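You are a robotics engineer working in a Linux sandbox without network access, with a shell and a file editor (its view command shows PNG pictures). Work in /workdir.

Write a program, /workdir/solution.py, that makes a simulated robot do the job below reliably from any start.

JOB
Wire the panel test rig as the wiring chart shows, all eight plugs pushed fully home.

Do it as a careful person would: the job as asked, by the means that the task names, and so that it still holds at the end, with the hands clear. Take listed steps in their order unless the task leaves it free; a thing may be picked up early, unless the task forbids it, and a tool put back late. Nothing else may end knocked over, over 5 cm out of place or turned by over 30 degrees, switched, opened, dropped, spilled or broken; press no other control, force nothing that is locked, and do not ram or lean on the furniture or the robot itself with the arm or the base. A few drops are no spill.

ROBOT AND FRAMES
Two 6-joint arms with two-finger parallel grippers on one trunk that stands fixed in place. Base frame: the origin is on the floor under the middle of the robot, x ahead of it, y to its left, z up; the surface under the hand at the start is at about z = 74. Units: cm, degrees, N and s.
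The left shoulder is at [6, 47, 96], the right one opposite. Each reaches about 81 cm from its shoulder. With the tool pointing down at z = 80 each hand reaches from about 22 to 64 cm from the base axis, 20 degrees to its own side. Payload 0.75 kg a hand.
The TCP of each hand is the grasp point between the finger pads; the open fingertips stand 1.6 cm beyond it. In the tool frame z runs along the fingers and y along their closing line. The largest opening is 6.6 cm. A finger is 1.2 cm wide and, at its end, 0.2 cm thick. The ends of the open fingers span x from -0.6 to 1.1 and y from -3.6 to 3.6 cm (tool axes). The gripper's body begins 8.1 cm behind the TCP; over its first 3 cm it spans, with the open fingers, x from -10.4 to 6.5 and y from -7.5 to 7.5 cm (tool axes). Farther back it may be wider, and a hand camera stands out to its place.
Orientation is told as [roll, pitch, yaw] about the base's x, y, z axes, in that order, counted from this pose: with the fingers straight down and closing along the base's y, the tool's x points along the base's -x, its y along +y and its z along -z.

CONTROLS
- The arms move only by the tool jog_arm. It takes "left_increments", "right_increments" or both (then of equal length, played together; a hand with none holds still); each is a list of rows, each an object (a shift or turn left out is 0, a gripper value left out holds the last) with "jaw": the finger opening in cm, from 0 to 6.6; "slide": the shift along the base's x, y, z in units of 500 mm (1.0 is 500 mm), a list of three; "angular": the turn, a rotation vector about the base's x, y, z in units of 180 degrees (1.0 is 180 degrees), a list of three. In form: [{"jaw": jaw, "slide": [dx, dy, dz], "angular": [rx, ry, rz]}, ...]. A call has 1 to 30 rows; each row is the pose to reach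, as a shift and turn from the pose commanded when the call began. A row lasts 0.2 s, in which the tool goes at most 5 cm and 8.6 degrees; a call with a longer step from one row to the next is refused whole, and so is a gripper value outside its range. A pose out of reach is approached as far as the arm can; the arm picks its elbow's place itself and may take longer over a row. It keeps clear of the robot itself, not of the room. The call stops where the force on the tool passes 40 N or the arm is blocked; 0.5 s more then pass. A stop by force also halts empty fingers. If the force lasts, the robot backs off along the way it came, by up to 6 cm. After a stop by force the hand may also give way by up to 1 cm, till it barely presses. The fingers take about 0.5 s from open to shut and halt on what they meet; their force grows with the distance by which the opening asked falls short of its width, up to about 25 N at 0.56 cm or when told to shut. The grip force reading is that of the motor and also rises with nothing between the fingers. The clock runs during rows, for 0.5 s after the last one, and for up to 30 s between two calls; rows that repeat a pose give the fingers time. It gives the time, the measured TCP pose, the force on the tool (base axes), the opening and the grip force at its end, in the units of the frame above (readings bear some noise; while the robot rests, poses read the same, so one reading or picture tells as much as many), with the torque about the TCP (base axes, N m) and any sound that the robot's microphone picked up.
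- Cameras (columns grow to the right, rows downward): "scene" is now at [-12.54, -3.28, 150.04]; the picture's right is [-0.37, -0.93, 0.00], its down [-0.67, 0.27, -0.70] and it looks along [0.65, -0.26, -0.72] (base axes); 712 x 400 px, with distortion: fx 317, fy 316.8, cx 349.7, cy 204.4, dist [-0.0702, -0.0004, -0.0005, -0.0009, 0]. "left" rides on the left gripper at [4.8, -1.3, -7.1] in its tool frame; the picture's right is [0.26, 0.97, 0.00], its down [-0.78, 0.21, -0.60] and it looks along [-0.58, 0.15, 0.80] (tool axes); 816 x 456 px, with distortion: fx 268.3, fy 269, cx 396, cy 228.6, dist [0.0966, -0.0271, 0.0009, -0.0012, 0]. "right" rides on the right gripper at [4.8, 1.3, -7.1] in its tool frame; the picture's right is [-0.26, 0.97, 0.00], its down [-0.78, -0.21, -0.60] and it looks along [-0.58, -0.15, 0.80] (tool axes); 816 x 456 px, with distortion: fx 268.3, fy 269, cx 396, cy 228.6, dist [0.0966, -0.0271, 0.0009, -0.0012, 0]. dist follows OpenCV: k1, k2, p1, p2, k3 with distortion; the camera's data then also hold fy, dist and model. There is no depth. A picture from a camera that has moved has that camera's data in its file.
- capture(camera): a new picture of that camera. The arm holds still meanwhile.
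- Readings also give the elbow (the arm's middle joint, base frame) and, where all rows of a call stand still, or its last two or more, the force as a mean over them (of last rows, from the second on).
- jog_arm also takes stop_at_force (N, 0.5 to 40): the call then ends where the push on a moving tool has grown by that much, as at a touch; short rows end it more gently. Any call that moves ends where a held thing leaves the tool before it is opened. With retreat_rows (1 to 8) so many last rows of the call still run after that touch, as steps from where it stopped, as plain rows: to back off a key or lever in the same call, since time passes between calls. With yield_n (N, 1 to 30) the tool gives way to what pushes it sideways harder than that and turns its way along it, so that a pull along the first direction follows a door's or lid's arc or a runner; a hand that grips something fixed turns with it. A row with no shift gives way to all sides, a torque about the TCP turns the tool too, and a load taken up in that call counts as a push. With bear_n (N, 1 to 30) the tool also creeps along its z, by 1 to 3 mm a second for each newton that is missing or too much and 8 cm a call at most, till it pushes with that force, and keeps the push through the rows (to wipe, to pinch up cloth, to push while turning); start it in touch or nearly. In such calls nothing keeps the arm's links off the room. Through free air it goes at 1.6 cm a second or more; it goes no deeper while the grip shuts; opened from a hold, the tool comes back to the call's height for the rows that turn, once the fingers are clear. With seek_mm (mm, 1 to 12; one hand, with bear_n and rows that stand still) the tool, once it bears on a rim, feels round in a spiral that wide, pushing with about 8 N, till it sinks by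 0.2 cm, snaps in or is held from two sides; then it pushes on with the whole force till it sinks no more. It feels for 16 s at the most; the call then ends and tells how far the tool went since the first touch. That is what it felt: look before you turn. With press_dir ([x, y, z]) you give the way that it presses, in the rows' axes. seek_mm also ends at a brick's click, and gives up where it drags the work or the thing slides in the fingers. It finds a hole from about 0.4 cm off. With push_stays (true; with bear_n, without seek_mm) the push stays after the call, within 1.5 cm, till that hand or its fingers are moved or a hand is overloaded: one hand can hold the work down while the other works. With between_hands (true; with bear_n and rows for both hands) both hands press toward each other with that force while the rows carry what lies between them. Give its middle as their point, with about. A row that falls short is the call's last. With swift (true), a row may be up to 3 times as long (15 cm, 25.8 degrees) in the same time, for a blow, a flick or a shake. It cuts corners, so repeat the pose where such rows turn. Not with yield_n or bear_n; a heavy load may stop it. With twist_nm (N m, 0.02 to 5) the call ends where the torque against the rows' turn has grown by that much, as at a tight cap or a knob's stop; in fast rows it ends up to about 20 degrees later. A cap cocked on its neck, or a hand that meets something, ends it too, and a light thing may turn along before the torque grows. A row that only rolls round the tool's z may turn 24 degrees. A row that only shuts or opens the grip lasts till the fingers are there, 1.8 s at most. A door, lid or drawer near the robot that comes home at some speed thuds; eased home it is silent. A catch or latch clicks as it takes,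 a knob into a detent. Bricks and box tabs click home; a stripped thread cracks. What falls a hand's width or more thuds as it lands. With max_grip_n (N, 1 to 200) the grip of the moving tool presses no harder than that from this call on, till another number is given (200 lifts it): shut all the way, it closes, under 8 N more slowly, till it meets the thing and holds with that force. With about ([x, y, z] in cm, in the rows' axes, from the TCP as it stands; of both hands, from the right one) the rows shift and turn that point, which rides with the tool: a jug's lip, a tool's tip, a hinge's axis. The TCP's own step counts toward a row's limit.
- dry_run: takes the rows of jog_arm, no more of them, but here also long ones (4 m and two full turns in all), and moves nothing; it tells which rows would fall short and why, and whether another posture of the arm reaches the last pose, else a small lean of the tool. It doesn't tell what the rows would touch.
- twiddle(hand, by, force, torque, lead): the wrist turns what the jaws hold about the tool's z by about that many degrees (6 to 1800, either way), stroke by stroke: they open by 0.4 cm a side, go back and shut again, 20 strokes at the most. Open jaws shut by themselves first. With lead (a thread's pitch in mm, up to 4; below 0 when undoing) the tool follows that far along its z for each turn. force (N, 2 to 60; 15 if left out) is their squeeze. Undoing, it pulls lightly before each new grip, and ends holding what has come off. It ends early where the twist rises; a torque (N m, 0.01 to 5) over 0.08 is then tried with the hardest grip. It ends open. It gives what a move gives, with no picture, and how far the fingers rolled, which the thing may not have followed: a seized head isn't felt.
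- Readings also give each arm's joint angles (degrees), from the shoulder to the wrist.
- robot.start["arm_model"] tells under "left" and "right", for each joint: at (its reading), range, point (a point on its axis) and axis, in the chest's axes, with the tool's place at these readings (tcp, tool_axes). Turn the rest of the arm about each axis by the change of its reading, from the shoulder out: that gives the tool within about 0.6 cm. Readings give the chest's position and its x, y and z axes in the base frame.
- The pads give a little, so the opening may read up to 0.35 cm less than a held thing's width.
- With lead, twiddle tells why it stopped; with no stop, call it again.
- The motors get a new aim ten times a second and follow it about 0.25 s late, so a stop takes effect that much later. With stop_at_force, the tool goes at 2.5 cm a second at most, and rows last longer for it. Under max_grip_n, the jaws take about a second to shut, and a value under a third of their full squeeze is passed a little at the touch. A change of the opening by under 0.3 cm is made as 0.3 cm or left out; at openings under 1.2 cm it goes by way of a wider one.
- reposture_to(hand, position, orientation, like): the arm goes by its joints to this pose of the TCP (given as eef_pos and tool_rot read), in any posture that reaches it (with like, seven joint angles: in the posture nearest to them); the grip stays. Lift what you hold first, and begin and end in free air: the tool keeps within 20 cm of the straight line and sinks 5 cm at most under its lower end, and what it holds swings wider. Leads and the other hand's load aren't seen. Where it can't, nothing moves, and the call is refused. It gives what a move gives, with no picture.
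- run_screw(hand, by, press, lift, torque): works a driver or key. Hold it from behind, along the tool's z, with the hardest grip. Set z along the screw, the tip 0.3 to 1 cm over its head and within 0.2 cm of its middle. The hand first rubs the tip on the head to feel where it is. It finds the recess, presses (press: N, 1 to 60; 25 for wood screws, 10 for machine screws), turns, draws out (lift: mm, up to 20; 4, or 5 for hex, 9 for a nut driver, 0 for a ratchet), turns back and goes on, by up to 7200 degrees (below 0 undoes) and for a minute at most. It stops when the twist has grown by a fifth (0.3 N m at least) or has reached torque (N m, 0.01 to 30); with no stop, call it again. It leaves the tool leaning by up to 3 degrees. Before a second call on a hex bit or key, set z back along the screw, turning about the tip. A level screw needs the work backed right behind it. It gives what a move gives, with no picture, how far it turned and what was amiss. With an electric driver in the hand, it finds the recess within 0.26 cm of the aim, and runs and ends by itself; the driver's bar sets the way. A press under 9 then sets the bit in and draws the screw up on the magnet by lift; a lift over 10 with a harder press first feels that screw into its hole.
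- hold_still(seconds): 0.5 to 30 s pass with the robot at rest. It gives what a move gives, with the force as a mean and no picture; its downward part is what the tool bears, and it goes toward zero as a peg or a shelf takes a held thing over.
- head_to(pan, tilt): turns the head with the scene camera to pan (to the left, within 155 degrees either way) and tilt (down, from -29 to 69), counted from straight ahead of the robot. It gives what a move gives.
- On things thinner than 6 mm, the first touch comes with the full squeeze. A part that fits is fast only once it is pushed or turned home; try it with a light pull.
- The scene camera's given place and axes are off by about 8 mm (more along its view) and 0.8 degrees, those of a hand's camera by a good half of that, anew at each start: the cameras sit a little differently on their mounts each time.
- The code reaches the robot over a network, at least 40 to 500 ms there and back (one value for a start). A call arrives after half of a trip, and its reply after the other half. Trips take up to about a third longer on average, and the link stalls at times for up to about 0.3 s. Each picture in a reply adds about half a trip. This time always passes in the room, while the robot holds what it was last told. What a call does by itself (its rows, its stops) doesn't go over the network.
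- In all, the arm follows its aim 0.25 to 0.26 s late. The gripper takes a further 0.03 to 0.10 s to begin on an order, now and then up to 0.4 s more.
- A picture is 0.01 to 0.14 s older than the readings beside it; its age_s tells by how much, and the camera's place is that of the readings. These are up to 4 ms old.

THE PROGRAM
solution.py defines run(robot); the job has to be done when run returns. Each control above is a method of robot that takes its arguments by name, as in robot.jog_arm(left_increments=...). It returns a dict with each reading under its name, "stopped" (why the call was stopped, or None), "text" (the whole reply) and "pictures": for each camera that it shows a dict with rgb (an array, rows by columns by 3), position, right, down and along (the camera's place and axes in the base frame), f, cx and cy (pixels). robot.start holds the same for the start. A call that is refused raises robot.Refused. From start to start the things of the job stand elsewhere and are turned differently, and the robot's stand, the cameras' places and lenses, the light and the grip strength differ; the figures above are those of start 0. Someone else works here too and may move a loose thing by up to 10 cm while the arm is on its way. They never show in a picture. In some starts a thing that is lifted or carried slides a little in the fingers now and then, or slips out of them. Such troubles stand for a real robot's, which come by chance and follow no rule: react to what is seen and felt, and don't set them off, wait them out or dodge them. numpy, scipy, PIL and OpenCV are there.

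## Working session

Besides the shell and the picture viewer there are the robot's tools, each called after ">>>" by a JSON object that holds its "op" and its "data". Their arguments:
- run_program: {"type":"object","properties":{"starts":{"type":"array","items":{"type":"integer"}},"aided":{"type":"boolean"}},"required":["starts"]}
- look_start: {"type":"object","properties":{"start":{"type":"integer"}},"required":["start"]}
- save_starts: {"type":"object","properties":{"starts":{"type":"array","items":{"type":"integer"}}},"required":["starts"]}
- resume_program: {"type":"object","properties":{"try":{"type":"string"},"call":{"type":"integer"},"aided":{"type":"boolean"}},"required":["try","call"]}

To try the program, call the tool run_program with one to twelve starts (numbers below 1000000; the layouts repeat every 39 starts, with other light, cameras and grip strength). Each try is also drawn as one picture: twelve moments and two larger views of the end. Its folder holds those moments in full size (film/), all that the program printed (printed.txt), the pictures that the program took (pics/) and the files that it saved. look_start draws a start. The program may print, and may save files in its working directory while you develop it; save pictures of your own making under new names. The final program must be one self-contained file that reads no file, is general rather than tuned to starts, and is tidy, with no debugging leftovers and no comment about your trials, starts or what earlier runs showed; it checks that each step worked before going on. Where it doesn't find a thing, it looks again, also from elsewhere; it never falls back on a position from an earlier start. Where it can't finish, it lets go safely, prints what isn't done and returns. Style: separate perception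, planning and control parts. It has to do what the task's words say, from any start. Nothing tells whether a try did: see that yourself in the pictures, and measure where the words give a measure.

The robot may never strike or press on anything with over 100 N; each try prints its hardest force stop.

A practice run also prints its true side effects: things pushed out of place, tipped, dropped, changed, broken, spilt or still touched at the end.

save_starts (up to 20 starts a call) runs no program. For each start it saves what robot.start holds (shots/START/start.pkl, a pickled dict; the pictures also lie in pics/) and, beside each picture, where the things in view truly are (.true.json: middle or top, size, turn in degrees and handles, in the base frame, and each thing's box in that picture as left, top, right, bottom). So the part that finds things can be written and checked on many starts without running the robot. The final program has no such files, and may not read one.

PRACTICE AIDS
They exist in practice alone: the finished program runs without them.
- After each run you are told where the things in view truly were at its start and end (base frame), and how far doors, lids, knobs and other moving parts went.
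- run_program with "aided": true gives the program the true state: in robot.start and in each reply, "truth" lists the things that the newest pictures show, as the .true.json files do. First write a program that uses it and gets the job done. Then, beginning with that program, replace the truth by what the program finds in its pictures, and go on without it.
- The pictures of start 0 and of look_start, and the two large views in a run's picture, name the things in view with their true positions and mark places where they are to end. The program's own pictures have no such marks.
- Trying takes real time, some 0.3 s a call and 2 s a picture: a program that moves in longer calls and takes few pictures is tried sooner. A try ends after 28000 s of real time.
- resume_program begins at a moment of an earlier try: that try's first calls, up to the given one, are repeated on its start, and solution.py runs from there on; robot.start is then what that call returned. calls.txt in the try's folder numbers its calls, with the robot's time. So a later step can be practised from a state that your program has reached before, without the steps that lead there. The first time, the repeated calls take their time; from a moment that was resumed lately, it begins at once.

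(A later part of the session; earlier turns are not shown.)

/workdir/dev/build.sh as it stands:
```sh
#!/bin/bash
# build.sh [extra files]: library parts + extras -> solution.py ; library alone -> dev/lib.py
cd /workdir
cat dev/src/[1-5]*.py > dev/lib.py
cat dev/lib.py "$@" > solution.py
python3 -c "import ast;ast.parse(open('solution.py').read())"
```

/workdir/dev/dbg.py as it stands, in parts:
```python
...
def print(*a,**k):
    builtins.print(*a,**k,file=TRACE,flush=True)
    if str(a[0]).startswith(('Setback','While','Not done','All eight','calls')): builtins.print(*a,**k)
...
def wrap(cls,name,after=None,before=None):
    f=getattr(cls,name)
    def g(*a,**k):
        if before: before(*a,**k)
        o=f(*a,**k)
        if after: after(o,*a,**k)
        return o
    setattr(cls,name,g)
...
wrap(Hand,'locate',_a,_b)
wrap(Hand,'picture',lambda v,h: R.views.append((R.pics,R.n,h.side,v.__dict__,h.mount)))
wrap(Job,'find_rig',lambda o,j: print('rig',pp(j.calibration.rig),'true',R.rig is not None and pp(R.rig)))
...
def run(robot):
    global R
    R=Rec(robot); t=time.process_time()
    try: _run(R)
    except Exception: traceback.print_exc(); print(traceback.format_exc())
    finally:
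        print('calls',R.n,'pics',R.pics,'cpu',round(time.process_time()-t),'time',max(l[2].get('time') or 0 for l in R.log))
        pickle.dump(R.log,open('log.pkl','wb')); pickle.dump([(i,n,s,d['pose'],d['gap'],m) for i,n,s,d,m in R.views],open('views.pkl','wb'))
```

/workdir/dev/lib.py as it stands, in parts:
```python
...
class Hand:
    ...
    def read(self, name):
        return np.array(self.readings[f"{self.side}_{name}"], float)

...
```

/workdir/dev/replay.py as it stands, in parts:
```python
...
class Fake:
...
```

>>> {"op": "run_program", "data": {"starts": [43,44,47,48,49,51,54,55,56,57,59,62], "aided": true}}

```text
start 43: the simulator could not run this start; take another

start 44: the simulator could not run this start; take another

start 47: the simulator could not run this start; take another

start 48: the simulator could not run this start; take another

start 49: the program did not end by itself; ended at 239 s after 148 calls; force stops 0; side effects: none; picture: runs/022_start49/film.png
truly, at the start (base frame, cm): blue signal lead middle [30.2, 11.1, 75.3]; blue plug middle [40.5, 15.2, 75.6], turned -92.0 degrees; blue plug middle [40.2, 6.3, 75.6], turned -92.0 degrees; red power lead middle [29.7, -7.0, 75.3]; red plug middle [40.0, -2.7, 75.6], turned -92.0 degrees; red plug middle [39.7, -11.7, 75.6], turned -92.0 degrees; white lamp lead middle [29.1, -24.9, 75.3]; white plug middle [39.4, -20.7, 75.6], turned -92.0 degrees; white plug middle [39.2, -29.7, 75.6], turned -92.0 degrees; yellow keypad lead middle [28.6, -42.9, 75.3]; yellow plug middle [39.2, -38.7, 75.6], turned -92.0 degrees; yellow plug middle [38.9, -47.7, 75.6], turned -92.0 degrees; panel test rig middle [38.5, -16.2, 78.3], turned -92.0 degrees
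truly, at the end (base frame, cm): blue signal lead middle [34.4, -26.4, 76.2]; blue plug middle [41.6, -13.9, 75.6], turned -53.0 degrees; blue plug middle [45.5, -34.4, 78.3], turned -92.0 degrees; red power lead middle [33.5, -6.1, 75.9]; red plug middle [40.3, -2.6, 75.6], turned -96.0 degrees; red plug middle [46.4, -7.4, 78.2], turned -92.0 degrees; white lamp lead middle [32.8, -25.3, 75.9]; white plug middle [45.9, -23.6, 78.2], turned -92.0 degrees; white plug middle [39.3, -29.8, 75.6], turned -88.0 degrees; yellow keypad lead middle [28.6, -42.9, 75.3]; yellow plug middle [39.2, -38.7, 75.6], turned -92.0 degrees; yellow plug middle [38.9, -47.7, 75.6], turned -92.0 degrees; panel test rig middle [38.5, -16.2, 78.3], turned -92.0 degrees

start 51: the program ran to its end; ended at 756 s after 330 calls; force stops 0; side effects: none; picture: runs/022_start51/film.png
truly, at the start (base frame, cm): blue signal lead middle [29.2, 16.2, 75.3]; blue plug middle [39.5, 20.5, 75.6], turned -91.0 degrees; blue plug middle [39.3, 11.5, 75.6], turned -91.0 degrees; red power lead middle [28.8, -1.8, 75.3]; red plug middle [39.1, 2.5, 75.6], turned -91.0 degrees; red plug middle [38.9, -6.5, 75.6], turned -91.0 degrees; white lamp lead middle [28.4, -19.8, 75.3]; white plug middle [38.7, -15.5, 75.6], turned -91.0 degrees; white plug middle [38.5, -24.5, 75.6], turned -91.0 degrees; yellow keypad lead middle [28.1, -37.8, 75.3]; yellow plug middle [38.6, -33.5, 75.6], turned -91.0 degrees; yellow plug middle [38.4, -42.5, 75.6], turned -91.0 degrees; panel test rig middle [37.8, -11.0, 78.3], turned -91.0 degrees; wiring chart middle [67.3, -15.1, 87.3], turned -88.0 degrees
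truly, at the end (base frame, cm): blue signal lead middle [35.4, -21.1, 76.5]; blue plug middle [45.4, -13.0, 78.2], turned -90.0 degrees; blue plug middle [45.0, -29.1, 78.2], turned -92.0 degrees; red power lead middle [36.3, 7.2, 76.4]; red plug middle [46.0, 16.3, 78.2], turned -91.0 degrees; red plug middle [45.6, -2.2, 78.2], turned -92.0 degrees; white lamp lead middle [35.5, -26.9, 76.8]; white plug middle [45.3, -18.4, 78.2], turned -91.0 degrees; white plug middle [44.9, -36.2, 78.3], turned -91.0 degrees; yellow keypad lead middle [35.7, -0.3, 76.7]; yellow plug middle [46.0, 6.3, 78.2], turned -91.0 degrees; yellow plug middle [45.7, -7.4, 78.2], turned -91.0 degrees; panel test rig middle [37.9, -11.0, 78.3], turned -91.0 degrees
All eight plugs are home.
calls 330 pics 71 cpu 167 time 756.1

start 54: the program ran to its end; ended at 727 s after 344 calls; force stops 0; side effects: none; picture: runs/022_start54/film.png
truly, at the start (base frame, cm): blue signal lead middle [37.8, 4.6, 75.3]; blue plug middle [47.9, 9.3, 75.6], turned -89.0 degrees; blue plug middle [48.0, 0.3, 75.6], turned -89.0 degrees; red power lead middle [38.0, -13.4, 75.3]; red plug middle [48.2, -8.7, 75.6], turned -89.0 degrees; red plug middle [48.3, -17.7, 75.6], turned -89.0 degrees; white lamp lead middle [38.3, -31.4, 75.3]; white plug middle [48.4, -26.7, 75.6], turned -89.0 degrees; white plug middle [48.6, -35.7, 75.6], turned -89.0 degrees; yellow keypad lead middle [38.6, -49.4, 75.3]; yellow plug middle [49.0, -44.7, 75.6], turned -89.0 degrees; yellow plug middle [49.1, -53.7, 75.6], turned -89.0 degrees; panel test rig middle [47.3, -22.2, 78.3], turned -89.0 degrees
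truly, at the end (base frame, cm): blue signal lead middle [45.3, -32.4, 76.5]; blue plug middle [54.9, -23.9, 78.2], turned -89.0 degrees; blue plug middle [55.2, -40.1, 78.2], turned -90.0 degrees; red power lead middle [45.1, -4.0, 76.5]; red plug middle [54.5, 5.4, 78.2], turned -88.0 degrees; red plug middle [54.8, -13.1, 78.2], turned -90.0 degrees; white lamp lead middle [45.5, -38.1, 76.6]; white plug middle [55.0, -29.3, 78.2], turned -89.0 degrees; white plug middle [55.3, -47.1, 78.2], turned -89.0 degrees; yellow keypad lead middle [44.8, -11.7, 76.6]; yellow plug middle [54.9, -4.6, 78.2], turned -89.0 degrees; yellow plug middle [55.1, -18.3, 78.2], turned -89.0 degrees; panel test rig middle [47.4, -22.2, 78.3], turned -89.0 degrees
All eight plugs are home.
calls 344 pics 74 cpu 165 time 727.4

start 55: the simulator could not run this start; take another

start 56: the program ran to its end; ended at 705 s after 340 calls; force stops 0; side effects: none; picture: runs/022_start56/film.png
truly, at the start (base frame, cm): blue signal lead middle [32.0, 14.2, 75.3]; blue plug middle [42.0, 18.9, 75.6], turned -89.0 degrees; blue plug middle [42.2, 9.9, 75.6], turned -89.0 degrees; red power lead middle [32.4, -3.9, 75.3]; red plug middle [42.5, 0.9, 75.6], turned -89.0 degrees; red plug middle [42.7, -8.1, 75.6], turned -89.0 degrees; white lamp lead middle [32.7, -21.8, 75.3]; white plug middle [42.8, -17.1, 75.6], turned -89.0 degrees; white plug middle [43.0, -26.1, 75.6], turned -89.0 degrees; yellow keypad lead middle [33.1, -39.8, 75.3]; yellow plug middle [43.5, -35.1, 75.6], turned -89.0 degrees; yellow plug middle [43.7, -44.1, 75.6], turned -89.0 degrees; panel test rig middle [41.7, -12.6, 78.3], turned -89.0 degrees; wiring chart middle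 [73.9, -9.8, 87.3], turned -86.0 degrees
truly, at the end (base frame, cm): blue signal lead middle [40.0, -22.8, 76.5]; blue plug middle [49.6, -14.3, 78.2], turned -89.0 degrees; blue plug middle [49.9, -30.4, 78.2], turned -89.0 degrees; red power lead middle [39.8, 5.7, 76.4]; red plug middle [49.2, 15.0, 78.2], turned -88.0 degrees; red plug middle [49.5, -3.4, 78.2], turned -90.0 degrees; white lamp lead middle [40.2, -28.5, 76.6]; white plug middle [49.7, -19.7, 78.2], turned -89.0 degrees; white plug middle [50.0, -37.5, 78.2], turned -89.0 degrees; yellow keypad lead middle [39.5, -2.0, 76.7]; yellow plug middle [49.6, 5.0, 78.2], turned -89.0 degrees; yellow plug middle [49.8, -8.6, 78.2], turned -89.0 degrees; panel test rig middle [42.1, -12.6, 78.3], turned -89.0 degrees
All eight plugs are home.
calls 340 pics 71 cpu 162 time 704.5

start 57: the program ran to its end; ended at 800 s after 379 calls; force stops 0; side effects: none; picture: runs/022_start57/film.png
truly, at the start (base frame, cm): blue signal lead middle [28.7, 14.5, 75.3]; blue plug middle [38.8, 19.0, 75.6], turned -90.0 degrees; blue plug middle [38.8, 10.0, 75.6], turned -90.0 degrees; red power lead middle [28.7, -3.5, 75.3]; red plug middle [38.9, 1.0, 75.6], turned -90.0 degrees; red plug middle [38.9, -8.0, 75.6], turned -90.0 degrees; white lamp lead middle [28.7, -21.5, 75.3]; white plug middle [38.9, -17.0, 75.6], turned -90.0 degrees; white plug middle [38.9, -26.0, 75.6], turned -90.0 degrees; yellow keypad lead middle [28.7, -39.5, 75.3]; yellow plug middle [39.1, -35.0, 75.6], turned -90.0 degrees; yellow plug middle [39.1, -44.0, 75.6], turned -90.0 degrees; panel test rig middle [37.8, -12.5, 78.3], turned -90.0 degrees; wiring chart middle [68.2, -11.3, 87.3],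 turned -88.0 degrees
truly, at the end (base frame, cm): blue signal lead middle [35.6, -22.4, 76.4]; blue plug middle [45.4, -14.3, 78.2], turned -90.0 degrees; blue plug middle [45.3, -30.4, 78.1], turned -92.0 degrees; red power lead middle [35.9, 5.7, 76.4]; red plug middle [45.4, 15.0, 78.2], turned -89.0 degrees; red plug middle [45.4, -3.5, 78.2], turned -91.0 degrees; white lamp lead middle [35.8, -28.4, 76.7]; white plug middle [45.4, -19.7, 78.2], turned -90.0 degrees; white plug middle [45.4, -37.5, 78.2], turned -90.0 degrees; yellow keypad lead middle [35.5, -1.9, 76.6]; yellow plug middle [45.7, 5.0, 78.2], turned -90.0 degrees; yellow plug middle [45.7, -8.7, 78.2], turned -90.0 degrees; panel test rig middle [37.9, -12.5, 78.3], turned -90.0 degrees
All eight plugs are home.
calls 379 pics 77 cpu 171 time 800.2

start 59: the program ran to its end; ended at 828 s after 345 calls; force stops 0; side effects: none; picture: runs/022_start59/film.png
truly, at the start (base frame, cm): blue signal lead middle [27.1, 15.7, 75.3]; blue plug middle [37.1, 20.5, 75.6], turned -89.0 degrees; blue plug middle [37.4, 11.5, 75.6], turned -88.0 degrees; red power lead middle [27.5, -2.3, 75.3]; red plug middle [37.6, 2.5, 75.6], turned -89.0 degrees; red plug middle [37.9, -6.5, 75.6], turned -88.0 degrees; white lamp lead middle [28.0, -20.3, 75.3]; white plug middle [38.1, -15.5, 75.6], turned -89.0 degrees; white plug middle [38.3, -24.5, 75.6], turned -88.0 degrees; yellow keypad lead middle [28.5, -38.2, 75.3]; yellow plug middle [38.8, -33.5, 75.6], turned -89.0 degrees; yellow plug middle [39.0, -42.5, 75.6], turned -88.0 degrees; panel test rig middle [36.9, -11.0, 78.3], turned -88.0 degrees; wiring chart middle [67.0, -4.7, 87.3], turned -87.0 degrees
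truly, at the end (base frame, cm): blue signal lead middle [35.1, -21.2, 76.5]; blue plug middle [44.7, -12.6, 78.2], turned -88.0 degrees; blue plug middle [45.1, -28.8, 78.2], turned -89.0 degrees; red power lead middle [34.7, 7.3, 76.4]; red plug middle [44.0, 16.7, 78.2], turned -88.0 degrees; red plug middle [44.4, -1.8, 78.2], turned -89.0 degrees; white lamp lead middle [35.4, -26.9, 76.6]; white plug middle [44.8, -18.0, 78.2], turned -89.0 degrees; white plug middle [45.2, -35.8, 78.2], turned -89.0 degrees; yellow keypad lead middle [34.5, -0.5, 76.5]; yellow plug middle [44.5, 6.7, 78.2], turned -89.0 degrees; yellow plug middle [44.8, -7.0, 78.2], turned -89.0 degrees; panel test rig middle [37.1, -11.0, 78.3], turned -89.0 degrees
All eight plugs are home.
calls 345 pics 74 cpu 161 time 828.2

start 62: the program ran to its end; ended at 745 s after 356 calls; force stops 0; side effects: none; picture: runs/022_start62/film.png
truly, at the start (base frame, cm): blue signal lead middle [38.9, 5.6, 75.3]; blue plug middle [49.0, 10.5, 75.6], turned -88.0 degrees; blue plug middle [49.3, 1.5, 75.6], turned -88.0 degrees; red power lead middle [39.6, -12.4, 75.3]; red plug middle [49.6, -7.5, 75.6], turned -88.0 degrees; red plug middle [50.0, -16.5, 75.6], turned -88.0 degrees; white lamp lead middle [40.2, -30.3, 75.3]; white plug middle [50.3, -25.5, 75.6], turned -88.0 degrees; white plug middle [50.6, -34.5, 75.6], turned -88.0 degrees; yellow keypad lead middle [40.9, -48.3, 75.3]; yellow plug middle [51.2, -43.5, 75.6], turned -88.0 degrees; yellow plug middle [51.5, -52.5, 75.6], turned -88.0 degrees; panel test rig middle [49.0, -21.0, 78.3], turned -88.0 degrees; wiring chart middle [77.8, -22.5, 87.3], turned -90.0 degrees
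truly, at the end (base frame, cm): blue signal lead middle [47.3, -31.6, 76.5]; blue plug middle [56.7, -22.6, 78.2], turned -88.0 degrees; blue plug middle [57.3, -38.8, 78.2], turned -87.0 degrees; red power lead middle [46.5, -3.0, 76.4]; red plug middle [55.7, 6.7, 78.2], turned -88.0 degrees; red plug middle [56.3, -11.8, 78.2], turned -88.0 degrees; white lamp lead middle [47.6, -36.8, 76.7]; white plug middle [56.9, -28.0, 78.2], turned -88.0 degrees; white plug middle [57.6, -45.7, 78.2], turned -88.0 degrees; yellow keypad lead middle [46.3, -10.5, 76.7]; yellow plug middle [56.2, -3.3, 78.2], turned -88.0 degrees; yellow plug middle [56.8, -16.9, 78.2], turned -88.0 degrees; panel test rig middle [49.1, -21.0, 78.3], turned -88.0 degrees; wiring chart middle [77.8, -22.5, 87.3], turned -90.0 degrees
All eight plugs are home.
calls 356 pics 77 cpu 169 time 744.8
```

```bash
cd /workdir; ls runs | grep 022; ls -la runs/022_start49 runs/022_start43 2>&1 | head -30; tail -5 runs/022_start49/trace.txt; cat runs/022_start49/printed.txt; tail -4 runs/022_start49/calls.txt | cut -c1-200; nproc; free -g; cat /sys/fs/cgroup/memory.max /sys/fs/cgroup/cpu.max /sys/fs/cgroup/memory.events 2>&1; df -h /workdir /tmp; du -sh runs; dev/brief.sh 022
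```

```text
022_start43
022_start44
022_start47
022_start48
022_start49
022_start51
022_start54
022_start55
022_start56
022_start57
022_start59
022_start62
runs/022_start43:
total 124
drwxr-xr-x  4 agent agent  4096 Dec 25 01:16 .
drwxr-xr-x 45 agent agent  4096 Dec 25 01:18 ..
drwxr-xr-x  2 agent agent 16384 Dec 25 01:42 .link
drwxr-xr-x  2 agent agent  4096 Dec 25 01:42 pics
-rw-r--r--  1 agent agent     0 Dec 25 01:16 printed.txt
-rw-r--r--  1 agent agent 80245 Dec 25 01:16 solution.py
-rw-r--r--  1 agent agent 12526 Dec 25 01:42 trace.txt

runs/022_start49:
total 1264
drwxr-xr-x  4 agent agent    4096 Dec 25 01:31 .
drwxr-xr-x 45 agent agent    4096 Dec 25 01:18 ..
-rw-r--r--  1 agent agent    2781 Jan  1  1970 calls.txt
drwxr-xr-x  2 agent agent    4096 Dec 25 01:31 film
-rw-r--r--  1 agent agent 1177432 Jan  1  1970 film.png
drwxr-xr-x  2 agent agent    4096 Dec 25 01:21 pics
-rw-r--r--  1 agent agent       0 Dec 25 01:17 printed.txt
-rw-r--r--  1 agent agent   80245 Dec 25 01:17 solution.py
-rw-r--r--  1 agent agent    8203 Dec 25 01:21 trace.txt
   #145 pic33 r like 0.988 ink 7.8 [-0.05  0.08 -0.07 -0.02  0.02  0.03] 
   inspect blue (0.05 -17.99 3.19 | 0.8 0.3 0.0) q1.00 TRUE (-5.93 2.41 0.60|39 90) (-1.32 -17.94 3.30|0 88)
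   #147 pic34 l like 0.943 ink 3.1 [ 0.    0.02 -0.01 -0.02 -0.01 -0.  ] 
   #148 pic35 r like 0.927 ink 6.7 [-0.02  0.05 -0.02 -0.01 -0.   -0.01] 
#148 t=238 pic35 survey r(-6.2,13.6,-4,q1.0) b(-4.8,3.2,39,q1.0) r(-6.2,13.7,-3,q0.8) y(-6.5,-31.5,0,q1.0) y(-6.5,-22.5,-1,q1.0) b(-4.8,3.2,38,q0.9) w(-6.4,-13.5,2,q0.9)
145 234.8 s capture
146 238.4 s jog_arm
147 238.5 s capture
148 239.3 s capture
2
               total        used        free      shared  buff/cache   available
Mem:               3           0           3           0           0           3
Swap:              0           0           0
cat: /sys/fs/cgroup/memory.max: No such file or directory
cat: /sys/fs/cgroup/cpu.max: No such file or directory
cat: /sys/fs/cgroup/memory.events: No such file or directory
Filesystem      Size  Used Avail Use% Mounted on
/dev/vda        252G  3.1G   79G   4% /
/dev/vda        252G  3.1G   79G   4% /
1.2G	runs
== 022_start43
 rL(-6,4,-1)![ok 6st 20N 0.03*] wR(-6,-4,1)![ok 6st 21N -0.08*] bL(-6,22,-1)>(-13,9) bL(-6,32,12)>(-10,18) bR(-13,10,-33)>(-13,-10) bR/30(-9,18,25)![ok 6st 19N 0.06*] bR(-13,-10,-36)![ok 6st 20N 0.07*] rL(-6,14,1)![ok 6st 17N 0.06*] yR(-7,-23,-2)>(-10,-9) yR(-7,-32,-22)>(-13,-21) yR(-10,-9,22)>(-10,6) yR(-12,-22,-44)>(-10,1)
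== 022_start44
 rR(-6,4,-0)![ok 5st 22N -0.09*] wR(-6,-4,0)![ok 6st 21N -0.01*] bL(-6,23,1)>(-13,9) bL(-6,32,13)>(-10,18) bR(-13,10,-34)>(-13,-10) bR(-9,18,25)![ok 6st 19N 0.00*]
== 022_start47
 rR(-6,5,0)![ok 6st 24N -0.01*] wR(-6,-5,-1)![ok 6st 23N 0.02*] bR/30(-6,22,-0)>(-13,9) bL/30(-6,32,10)>(-10,20) bR(-13,9,-35)>(-5,-3) bR(-9,21,36)>(-5,2) bR(-5,-3,-9)![ok 6st 23N -0.00*] bR(-5,2,34)!
== 022_start48
 rR(-6,5,0)![ok 6st 21N 0.04*] wR(-7,-5,-1)![ok 6st 20N 0.07*] bR(-6,23,0)>(-13,9) bL(-6,32,13)>(-10,18) bR(-13,9,-32)>(-5,-3) bR(-9,18,20)>(-5,2) bR(-5,-3,-12)![ok 6st 26N 0.06*] bR(-4,2,35)![ok 6st 19N 0.04*] rR(-6,13,-6)![ok 5st 23N 0.07*] yR(-7,-23,-0)>(-10,-9) yR(-6,-32,-20)>(-15,-18)
== 022_start49
 rR(-6,5,0)![ok 6st 20N -0.01*] wR(-6,-4,-0)![ok 6st 19N 0.02*] bL(-6,23,0)>(-15,10) bL(-6,32,7)>(-8,18) bR(-15,10,-43)>(-5,-3) bR(-6,18,11)>(-5,3) bR(-5,-3,-11)![ok 6st 21N 0.05*]
== 022_start51
 rR(-7,4,0)![ok 6st 23N 0.00*] wR(-6,-5,-0)![ok 6st 21N -0.04*] bL(-7,23,-0)>(-13,9) bL(-6,32,12)>(-10,18) bR(-12,9,-35)>(-13,-10) bR(-9,18,26)![ok 7st 26N 0.10*] bR(-13,-10,-37)![ok 6st 21N 0.03*] rL(-6,14,7)![ok 6st 19N 0.04*] yR(-6,-23,-1)>(-10,-9) yR(-6,-32,-21)>(-15,-18) yR(-10,-10,7)>(-15,9) yR(-15,-19,-35)![ok 7st 22N 0.01*] yR(-15,11,44)![ok 5st 19N -0.00*] wR(-6,-14,4)![ok 6st 21N 0.02*]
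  All eight plugs are home.
  calls 330 pics 71 cpu 167 time 756.1

== 022_start54
 rR(-7,4,0)![ok 6st 20N -0.00*] wR(-6,-5,-0)![ok 7st 24N -0.05*] bR/30(-7,22,-1)>(-8,18) bL(-7,31,-2)>(-10,22) bR(-8,18,1)>(-5,-2) bR(-9,23,41)>(-5,3) bR(-5,-2,-12)![ok 5st 18N -0.03*] bR(-5,3,36)![ok 6st 22N 0.03*] rR/30(-6,13,-10)![ok 5st 20N 0.08*] yR(-7,-23,-1)>(-10,-9) yR(-6,-32,-22)>(-15,-18) yR(-10,-10,4)>(-15,9) yR(-15,-18,-38)![ok 9st 32N 0.02*] yR(-15,11,42)![ok 6st 23N 0.02*] wR(-6,-14,2)![ok 6st 17N -0.05*]
  All eight plugs are home.
  calls 344 pics 74 cpu 165 time 727.4

== 022_start55
 rR(-6,5,-0)![ok 6st 22N -0.01*] wR(-6,-5,0)![ok 5st 17N -0.02*] bL(-6,22,-0)>(-13,9) bL(-6,32,12)>(-10,18) bR(-12,10,-28)>(-5,-2) bR(-9,19,23)>(-5,3)
== 022_start56
 rR(-7,5,-0)![ok 5st 18N 0.03*] wR(-6,-5,-0)![ok 6st 19N -0.00*] bL(-6,23,-0)>(-13,9) bL(-6,32,12)>(-10,18) bR(-12,10,-25)>(-13,-10) bR(-9,18,24)![ok 6st 19N 0.03*] bR(-13,-10,-36)![ok 5st 20N 0.06*] rL(-6,14,2)![ok 8st 24N 0.43*] yR(-7,-23,-1)>(-10,-9) yR(-7,-32,-21)>(-15,-18) yR(-10,-10,6)>(-15,9) yR(-15,-18,-37)!{B}[ok 7st 24N 0.20*] yR(-15,10,43)![ok 5st 18N 0.07*] wR(-6,-14,3)!{B}[ok 5st 19N 0.01*]
  All eight plugs are home.
  calls 340 pics 71 cpu 162 time 704.5

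== 022_start57
 rR(-6,5,0)![ok 6st 23N -0.01*] wR(-6,-5,0)![MISS 5st 16N -0.59][ok 6st 20N -0.05*] bL(-6,22,-1)>(-13,9) bL(-6,32,12)>(-8,18) bR(-13,9,-38)>(-5,-2) bR(-7,18,20)>(-5,3) bR(-5,-3,-11)![ok 5st 16N -0.08*] bR(-5,3,38)![MISS 5st 10N -0.85][ok 7st 22N 0.02*] rL(-6,13,-10)![ok 6st 20N 0.07*] yR(-7,-23,-2)>(-10,-9) yR(-7,-32,-20)>(-15,-18) yR(-10,-10,8)>(-15,9) yR(-15,-19,-38)!<held -6deg -0.00 0.05>[ok 6st 21N -0.06*] yR(-15,10,42)![ok 6st 19N -0.04*] wR(-6,-14,3)![MISS 5st 16N -0.62][ok 4st 19N -0.01*]
  All eight plugs are home.
  calls 379 pics 77 cpu 171 time 800.2

== 022_start59
 rR(-6,5,-0)![ok 6st 20N 0.03*] wR(-6,-4,-0)![ok 5st 16N -0.01*] bL(-6,23,-0)>(-13,9) bL(-6,32,12)>(-8,18) bR(-13,10,-36)>(-5,-2) bR/30(-6,17,13)>(-5,3) bR(-5,-2,-10)![ok 5st 19N 0.13*] bR(-4,3,38)![ok 7st 21N 0.05*] rL(-6,13,-4)![ok 8st 21N 0.15*] yR(-7,-23,-1)>(-10,-9) yR(-7,-32,-22)>(-15,-18) yR(-10,-10,6)>(-13,9) yR(-15,-19,-44)![ok 6st 20N 0.02*] yL(-12,9,21)![ok 7st 21N -0.04*] wR(-6,-14,3)![ok 6st 23N 0.00*]
  All eight plugs are home.
  calls 345 pics 74 cpu 161 time 828.2

== 022_start62
 rR(-6,5,0)!<held -5deg 0.04 0.04>[ok 5st 21N 0.02*] wR(-6,-5,-0)![ok 6st 20N -0.02*] bR/30(-7,23,1)>(-13,9) bL/30(-7,32,18)>(-10,18) bR(-13,9,-32)>(-13,-10) bR(-9,18,28)![ok 6st 25N 0.05*] bR(-13,-10,-35)![ok 5st 24N 0.02*] rR/30(-6,14,1)>(-15,27) rL/0(-15,27,62)>(-8,32) rL(-8,33,57)![ok 6st 19N 0.07*] yR(-7,-23,-1)>(-8,-10) yR(-7,-32,-23)>(-15,-18) yR(-8,-10,-2)>(-15,9) yR(-15,-19,-38)![ok 7st 32N 0.03*] yR(-15,10,41)![ok 5st 20N -0.01*] wR(-6,-14,3)![ok 6st 24N 0.04*]
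  All eight plugs are home.
  calls 356 pics 77 cpu 169 time 744.8
```

```bash
cd /workdir && python3 - <<'E'
s=open('dev/dbg.py').read()
s=s.replace("wrap(Hand,'picture',lambda v,h: R.views.append((R.pics,R.n,h.side,v.__dict__,h.mount)))",
"""wrap(Hand,'picture',lambda v,h: R.views.append((R.pics,R.n,h.side,{'pose':v.pose,'gap':v.gap},h.mount)))
wrap(Hand,'look',lambda v,h,p: R.views[-1][3].update(pose=v.pose))""")
s=s.replace("print('calls',R.n,","import resource\n        print('calls',R.n,'MB',resource.getrusage(0).ru_maxrss//1024,")
open('dev/dbg.py','w').write(s)
E
cat > dev/t30.py <<'E'
from replay import *
import resource
R=Fake(sys.argv[1]); t=time.process_time(); w=time.time()
if len(sys.argv)>2: cv2.setNumThreads(1)
try: lib.run(R)
except Stop: pass
print(R.i,'cpu',time.process_time()-t,'wall',time.time()-w,'MB',resource.getrusage(0).ru_maxrss//1024)
E
python3 dev/t30.py runs/021_start61; python3 dev/t30.py runs/021_start61 1; tail -3 runs/022_start43/trace.txt; ls runs/022_start43/.link | wc -l; ls -la --time-style=full-iso runs/022_start4[3478]/trace.txt runs/022_start55/trace.txt
```

```text
All eight plugs are home.
353 cpu 45.769458603000004 wall 45.23418879508972 MB 253
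All eight plugs are home.
353 cpu 45.012894083999996 wall 45.26368832588196 MB 253
#228 t=500 pic51 survey y(-10.0,5.5,24,q0.8) w(-6.3,-13.5,4,q1.0) w(-6.3,-13.5,4,q1.0) y(-10.1,5.8,31,q1.0) y(-12.2,-21.8,-44,q1.0) w(-6.4,-13.5,4,q0.9)
MOVE yellow right lean 20 (-12.24 -21.79 0.60 | 0.1 -0.0 -43.8) -> (-10.01 1.16 0.60 | 0.0 0.0 6.5) end None
   #230 pic52 r like 0.981 ink 3.9 [-0.33  0.17  0.03 -0.09 -0.09 -0.07] 
464
-rw-r--r-- 1 agent agent 12526 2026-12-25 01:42:11.088263163 +0000 runs/022_start43/trace.txt
-rw-r--r-- 1 agent agent  7398 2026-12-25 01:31:56.060237222 +0000 runs/022_start44/trace.txt
-rw-r--r-- 1 agent agent  8318 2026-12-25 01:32:14.056237981 +0000 runs/022_start47/trace.txt
-rw-r--r-- 1 agent agent 11668 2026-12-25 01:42:14.896263323 +0000 runs/022_start48/trace.txt
-rw-r--r-- 1 agent agent  6812 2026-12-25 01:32:13.864237973 +0000 runs/022_start55/trace.txt
```

```bash
cd /workdir && cat > dev/t31.py <<'E'
from replay import *
import resource,tracemalloc
def mb(): return resource.getrusage(0).ru_maxrss//1024
print('import',mb())
R=Fake(sys.argv[1],14); print('log',mb())
tracemalloc.start()
def wrap(cls,name):
    f=getattr(cls,name)
    def g(*a,**k):
        tracemalloc.reset_peak(); c=tracemalloc.get_traced_memory()[0]
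        o=f(*a,**k); p=tracemalloc.get_traced_memory()[1]
        if p-c>15e6: print(cls.__name__,name,'base %.0f extra %.0f'%(c/1e6,(p-c)/1e6),mb())
        return o
    setattr(cls,name,g)
for c,n in ((Fronts,'__init__'),(Fronts,'search'),(Fronts,'align'),(BoardMap,'__init__'),(BoardMap,'plugs'),(Planner,'next_move'),(View,'rays'),(View,'__init__')): wrap(c,n)
try: lib.run(R)
except Stop: pass
print(mb())
E
python3 dev/t31.py runs/021_start61 | awk '!s[$1$2]++ || /^[0-9]/'
```

```text
import 91
log 97
Fronts __init__ base 0 extra 21 122
View rays base 26 extra 24 151
Fronts align base 36 extra 40 186
BoardMap __init__ base 29 extra 30 190
BoardMap plugs base 34 extra 27 190
Planner next_move base 25 extra 21 190
190
```

```bash
cd /workdir && dev/build.sh dev/dbg.py && rm -rf runs/022_start4[3478] runs/022_start55
```

```text
(no output)
```

>>> {"op": "run_program", "data": {"starts": [63,64,65,67,68,69,71,72], "aided": true}}

```text
start 63: the program ran to its end; ended at 666 s after 380 calls; force stops 0; side effects: none; picture: runs/023_start63/film.png
truly, at the start (base frame, cm): blue signal lead middle [24.8, 11.0, 75.3]; blue plug middle [35.0, 15.4, 75.6], turned -90.0 degrees; blue plug middle [35.0, 6.4, 75.6], turned -90.0 degrees; red power lead middle [24.7, -7.1, 75.3]; red plug middle [34.9, -2.6, 75.6], turned -90.0 degrees; red plug middle [34.9, -11.6, 75.6], turned -90.0 degrees; white lamp lead middle [24.7, -25.0, 75.3]; white plug middle [34.9, -20.6, 75.6], turned -90.0 degrees; white plug middle [34.8, -29.6, 75.6], turned -90.0 degrees; yellow keypad lead middle [24.6, -43.0, 75.3]; yellow plug middle [35.1, -38.6, 75.6], turned -90.0 degrees; yellow plug middle [35.0, -47.6, 75.6], turned -90.0 degrees; panel test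 rig middle [33.8, -16.1, 78.3], turned -90.0 degrees
truly, at the end (base frame, cm): blue signal lead middle [31.6, -26.1, 76.4]; blue plug middle [41.4, -17.9, 78.2], turned -90.0 degrees; blue plug middle [41.3, -34.0, 78.2], turned -92.0 degrees; red power lead middle [32.0, 2.1, 76.4]; red plug middle [41.5, 11.4, 78.2], turned -90.0 degrees; red plug middle [41.5, -7.1, 78.2], turned -91.0 degrees; white lamp lead middle [31.7, -32.0, 76.8]; white plug middle [41.4, -23.3, 78.2], turned -90.0 degrees; white plug middle [41.4, -41.1, 78.3], turned -90.0 degrees; yellow keypad lead middle [31.6, -5.3, 76.6]; yellow plug middle [41.7, 1.4, 78.2], turned -90.0 degrees; yellow plug middle [41.7, -12.3, 78.2], turned -90.0 degrees; panel test rig middle [33.9, -16.1, 78.3], turned -90.0 degrees
Setback: the blue plug has slid in the fingers.
All eight plugs are home.
calls 380 MB 180 pics 81 cpu 56 time 665.5

start 64: the program ran to its end; ended at 692 s after 355 calls; force stops 0; side effects: none; picture: runs/023_start64/film.png
truly, at the start (base frame, cm): blue signal lead middle [28.7, 9.5, 75.3]; blue plug middle [38.8, 14.0, 75.6], turned -90.0 degrees; blue plug middle [38.8, 5.0, 75.6], turned -90.0 degrees; red power lead middle [28.7, -8.5, 75.3]; red plug middle [38.9, -4.0, 75.6], turned -90.0 degrees; red plug middle [38.9, -13.0, 75.6], turned -90.0 degrees; white lamp lead middle [28.7, -26.5, 75.3]; white plug middle [38.9, -22.0, 75.6], turned -90.0 degrees; white plug middle [38.9, -31.0, 75.6], turned -90.0 degrees; yellow keypad lead middle [28.7, -44.5, 75.3]; yellow plug middle [39.1, -40.0, 75.6], turned -90.0 degrees; yellow plug middle [39.1, -49.0, 75.6], turned -90.0 degrees; panel test rig middle [37.8, -17.5, 78.3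], turned -90.0 degrees
truly, at the end (base frame, cm): blue signal lead middle [35.7, -27.7, 76.5]; blue plug middle [45.4, -19.3, 78.2], turned -90.0 degrees; blue plug middle [45.4, -35.5, 78.2], turned -90.0 degrees; red power lead middle [35.9, 0.7, 76.4]; red plug middle [45.4, 10.0, 78.2], turned -89.0 degrees; red plug middle [45.4, -8.5, 78.2], turned -90.0 degrees; white lamp lead middle [35.8, -33.4, 76.6]; white plug middle [45.4, -24.7, 78.2], turned -90.0 degrees; white plug middle [45.4, -42.5, 78.1], turned -90.0 degrees; yellow keypad lead middle [35.5, -6.9, 76.6]; yellow plug middle [45.6, 0.0, 78.2], turned -90.0 degrees; yellow plug middle [45.7, -13.7, 78.2], turned -90.0 degrees; panel test rig middle [37.9, -17.5, 78.3], turned -90.0 degrees
Setback: stopped in row 7 (left hand): the held thing left the tool; the commanded pose is now the measured one.
All eight plugs are home.
calls 355 MB 181 pics 77 cpu 51 time 692.0

start 65: the program ran to its end; ended at 560 s after 344 calls; force stops 0; side effects: none; picture: runs/023_start65/film.png
truly, at the start (base frame, cm): blue signal lead middle [28.7, 14.5, 75.3]; blue plug middle [38.8, 19.0, 75.6], turned -90.0 degrees; blue plug middle [38.8, 10.0, 75.6], turned -90.0 degrees; red power lead middle [28.7, -3.5, 75.3]; red plug middle [38.9, 1.0, 75.6], turned -90.0 degrees; red plug middle [38.9, -8.0, 75.6], turned -90.0 degrees; white lamp lead middle [28.7, -21.5, 75.3]; white plug middle [38.8, -17.0, 75.6], turned -90.0 degrees; white plug middle [38.8, -26.0, 75.6], turned -90.0 degrees; yellow keypad lead middle [28.7, -39.5, 75.3]; yellow plug middle [39.1, -35.0, 75.6], turned -90.0 degrees; yellow plug middle [39.1, -44.0, 75.6], turned -90.0 degrees; panel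 test rig middle [37.8, -12.5, 78.3], turned -90.0 degrees
truly, at the end (base frame, cm): blue signal lead middle [36.0, -22.6, 76.5]; blue plug middle [45.7, -14.4, 78.2], turned -89.0 degrees; blue plug middle [45.8, -30.6, 78.2], turned -90.0 degrees; red power lead middle [36.1, 5.6, 76.4]; red plug middle [45.5, 14.9, 78.2], turned -89.0 degrees; red plug middle [45.7, -3.5, 78.2], turned -90.0 degrees; white lamp lead middle [36.2, -28.5, 76.8]; white plug middle [45.8, -19.8, 78.2], turned -90.0 degrees; white plug middle [45.8, -37.5, 78.3], turned -90.0 degrees; yellow keypad lead middle [35.7, -1.9, 76.7]; yellow plug middle [45.8, 4.9, 78.2], turned -89.0 degrees; yellow plug middle [45.9, -8.7, 78.2], turned -90.0 degrees; panel test rig middle [38.2, -12.6, 78.3], turned -90.0 degrees
All eight plugs are home.
calls 344 MB 178 pics 74 cpu 46 time 560.3

start 67: the program ran to its end; ended at 671 s after 380 calls; force stops 0; side effects: none; picture: runs/023_start67/film.png
truly, at the start (base frame, cm): blue signal lead middle [33.7, 20.0, 75.3]; blue plug middle [44.0, 24.2, 75.6], turned -92.0 degrees; blue plug middle [43.8, 15.2, 75.6], turned -91.0 degrees; red power lead middle [33.2, 2.0, 75.3]; red plug middle [43.6, 6.2, 75.6], turned -92.0 degrees; red plug middle [43.3, -2.8, 75.6], turned -91.0 degrees; white lamp lead middle [32.8, -16.0, 75.3]; white plug middle [43.1, -11.8, 75.6], turned -92.0 degrees; white plug middle [42.8, -20.8, 75.6], turned -91.0 degrees; yellow keypad lead middle [32.3, -34.0, 75.3]; yellow plug middle [42.9, -29.8, 75.6], turned -92.0 degrees; yellow plug middle [42.6, -38.8, 75.6], turned -91.0 degrees; panel test rig middle [42.1, -7.2, 78.3], turned -91.0 degrees; wiring chart middle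 [71.7, -14.8, 87.3], turned -87.0 degrees
truly, at the end (base frame, cm): blue signal lead middle [40.4, -16.9, 76.5]; blue plug middle [50.5, -9.1, 78.2], turned -93.0 degrees; blue plug middle [49.7, -25.3, 78.2], turned -94.0 degrees; red power lead middle [41.9, 11.4, 76.4]; red plug middle [51.9, 20.1, 78.2], turned -92.0 degrees; red plug middle [51.0, 1.7, 78.2], turned -93.0 degrees; white lamp lead middle [40.2, -22.8, 76.7]; white plug middle [50.3, -14.5, 78.2], turned -93.0 degrees; white plug middle [49.4, -32.3, 78.2], turned -93.0 degrees; yellow keypad lead middle [41.2, 3.7, 76.5]; yellow plug middle [51.6, 10.1, 78.2], turned -93.0 degrees; yellow plug middle [51.0, -3.5, 78.2], turned -93.0 degrees; panel test rig middle [43.1, -7.0, 78.3], turned -93.0 degrees
All eight plugs are home.
calls 380 MB 176 pics 78 cpu 50 time 671.4

start 68: the program ran to its end; ended at 680 s after 358 calls; force stops 0; side effects: none; picture: runs/023_start68/film.png
truly, at the start (base frame, cm): blue signal lead middle [33.4, 25.6, 75.3]; blue plug middle [43.6, 30.1, 75.6], turned -90.0 degrees; blue plug middle [43.6, 21.1, 75.6], turned -90.0 degrees; red power lead middle [33.4, 7.6, 75.3]; red plug middle [43.6, 12.1, 75.6], turned -90.0 degrees; red plug middle [43.6, 3.1, 75.6], turned -90.0 degrees; white lamp lead middle [33.4, -10.4, 75.3]; white plug middle [43.6, -5.9, 75.6], turned -90.0 degrees; white plug middle [43.5, -14.9, 75.6], turned -90.0 degrees; yellow keypad lead middle [33.3, -28.4, 75.3]; yellow plug middle [43.8, -23.9, 75.6], turned -90.0 degrees; yellow plug middle [43.8, -32.9, 75.6], turned -90.0 degrees; panel test rig middle [42.5, -1.4, 78.3], turned -90.0 degrees; wiring chart middle [73.8, -8.3, 87.3],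 turned -86.0 degrees
truly, at the end (base frame, cm): blue signal lead middle [40.3, -11.6, 76.5]; blue plug middle [50.1, -3.2, 78.2], turned -90.0 degrees; blue plug middle [50.1, -19.4, 78.2], turned -91.0 degrees; red power lead middle [40.7, 16.8, 76.4]; red plug middle [50.2, 26.1, 78.2], turned -90.0 degrees; red plug middle [50.2, 7.6, 78.2], turned -90.0 degrees; white lamp lead middle [40.5, -17.3, 76.6]; white plug middle [50.1, -8.6, 78.2], turned -90.0 degrees; white plug middle [50.1, -26.4, 78.2], turned -90.0 degrees; yellow keypad lead middle [40.2, 9.3, 76.6]; yellow plug middle [50.4, 16.1, 78.2], turned -90.0 degrees; yellow plug middle [50.4, 2.4, 78.2], turned -90.0 degrees; panel test rig middle [42.6, -1.4, 78.3], turned -90.0 degrees
All eight plugs are home.
calls 358 MB 179 pics 77 cpu 57 time 679.9

start 69: the program ran to its end; ended at 642 s after 382 calls; force stops 0; side effects: none; picture: runs/023_start69/film.png
truly, at the start (base frame, cm): blue signal lead middle [38.5, 10.5, 75.3]; blue plug middle [48.8, 14.7, 75.6], turned -92.0 degrees; blue plug middle [48.5, 5.7, 75.6], turned -92.0 degrees; red power lead middle [38.0, -7.5, 75.3]; red plug middle [48.3, -3.3, 75.6], turned -92.0 degrees; red plug middle [48.1, -12.3, 75.6], turned -92.0 degrees; white lamp lead middle [37.5, -25.5, 75.3]; white plug middle [47.8, -21.3, 75.6], turned -92.0 degrees; white plug middle [47.5, -30.3, 75.6], turned -92.0 degrees; yellow keypad lead middle [37.0, -43.5, 75.3]; yellow plug middle [47.5, -39.3, 75.6], turned -92.0 degrees; yellow plug middle [47.3, -48.3, 75.6], turned -92.0 degrees; panel test rig middle [46.9, -16.8, 78.3], turned -92.0 degrees
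truly, at the end (base frame, cm): blue signal lead middle [44.5, -26.6, 76.5]; blue plug middle [54.6, -18.8, 78.2], turned -92.0 degrees; blue plug middle [54.0, -34.9, 78.2], turned -93.0 degrees; red power lead middle [45.7, 1.6, 76.4]; red plug middle [55.5, 10.5, 78.2], turned -91.0 degrees; red plug middle [54.9, -8.0, 78.2], turned -92.0 degrees; white lamp lead middle [44.5, -32.6, 76.7]; white plug middle [54.4, -24.2, 78.2], turned -92.0 degrees; white plug middle [53.8, -42.0, 78.2], turned -92.0 degrees; yellow keypad lead middle [45.0, -6.0, 76.7]; yellow plug middle [55.4, 0.5, 78.2], turned -92.0 degrees; yellow plug middle [55.0, -13.2, 78.2], turned -92.0 degrees; panel test rig middle [47.1, -16.7, 78.3], turned -92.0 degrees
All eight plugs are home.
calls 382 MB 177 pics 78 cpu 52 time 642.0

start 71: the program ran to its end; ended at 740 s after 358 calls; force stops 1, the hardest at 41 N; side effects: none; picture: runs/023_start71/film.png
truly, at the start (base frame, cm): blue signal lead middle [29.9, 16.2, 75.3]; blue plug middle [40.2, 20.4, 75.6], turned -91.0 degrees; blue plug middle [40.0, 11.4, 75.6], turned -91.0 degrees; red power lead middle [29.5, -1.9, 75.3]; red plug middle [39.8, 2.4, 75.6], turned -91.0 degrees; red plug middle [39.6, -6.6, 75.6], turned -91.0 degrees; white lamp lead middle [29.1, -19.8, 75.3]; white plug middle [39.3, -15.6, 75.6], turned -91.0 degrees; white plug middle [39.1, -24.6, 75.6], turned -91.0 degrees; yellow keypad lead middle [28.6, -37.8, 75.3]; yellow plug middle [39.2, -33.6, 75.6], turned -91.0 degrees; yellow plug middle [38.9, -42.6, 75.6], turned -91.0 degrees; panel test rig middle [38.4, -11.1, 78.3], turned -91.0 degrees; wiring chart middle [68.2, -4.0, 87.3], turned -86.0 degrees
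truly, at the end (base frame, cm): blue signal lead middle [36.3, -21.1, 76.5]; blue plug middle [46.3, -13.1, 78.2], turned -92.0 degrees; blue plug middle [45.8, -29.2, 78.2], turned -92.0 degrees; red power lead middle [37.4, 7.3, 76.4]; red plug middle [47.2, 16.2, 78.2], turned -91.0 degrees; red plug middle [46.6, -2.2, 78.2], turned -92.0 degrees; white lamp lead middle [36.2, -26.8, 76.7]; white plug middle [46.1, -18.4, 78.2], turned -92.0 degrees; white plug middle [45.5, -36.2, 78.2], turned -92.0 degrees; yellow keypad lead middle [36.7, -0.4, 76.5]; yellow plug middle [47.1, 6.2, 78.2], turned -92.0 degrees; yellow plug middle [46.7, -7.4, 78.2], turned -92.0 degrees; panel test rig middle [38.8, -11.0, 78.3], turned -92.0 degrees
All eight plugs are home.
calls 358 MB 178 pics 74 cpu 51 time 739.8

start 72: the program ran to its end; ended at 582 s after 344 calls; force stops 0; side effects: none; picture: runs/023_start72/film.png
truly, at the start (base frame, cm): blue signal lead middle [32.8, 4.3, 75.3]; blue plug middle [43.0, 8.8, 75.6], turned -90.0 degrees; blue plug middle [43.0, -0.2, 75.6], turned -90.0 degrees; red power lead middle [32.9, -13.8, 75.3]; red plug middle [43.1, -9.2, 75.6], turned -90.0 degrees; red plug middle [43.1, -18.2, 75.6], turned -90.0 degrees; white lamp lead middle [32.9, -31.7, 75.3]; white plug middle [43.1, -27.2, 75.6], turned -90.0 degrees; white plug middle [43.1, -36.2, 75.6], turned -90.0 degrees; yellow keypad lead middle [33.0, -49.7, 75.3]; yellow plug middle [43.4, -45.2, 75.6], turned -90.0 degrees; yellow plug middle [43.4, -54.2, 75.6], turned -90.0 degrees; panel test rig middle [42.0, -22.7, 78.3], turned -90.0 degrees
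truly, at the end (base frame, cm): blue signal lead middle [39.9, -32.8, 76.5]; blue plug middle [49.6, -24.5, 78.2], turned -89.0 degrees; blue plug middle [49.7, -40.6, 78.2], turned -92.0 degrees; red power lead middle [40.1, -4.4, 76.5]; red plug middle [49.6, 4.8, 78.2], turned -89.0 degrees; red plug middle [49.6, -13.7, 78.2], turned -90.0 degrees; white lamp lead middle [40.1, -38.6, 76.7]; white plug middle [49.7, -29.9, 78.2], turned -90.0 degrees; white plug middle [49.7, -47.7, 78.2], turned -90.0 degrees; yellow keypad lead middle [39.7, -12.2, 76.5]; yellow plug middle [49.8, -5.2, 78.2], turned -90.0 degrees; yellow plug middle [49.9, -18.9, 78.2], turned -90.0 degrees; panel test rig middle [42.1, -22.7, 78.3], turned -90.0 degrees
All eight plugs are home.
calls 344 MB 180 pics 72 cpu 46 time 582.0
```

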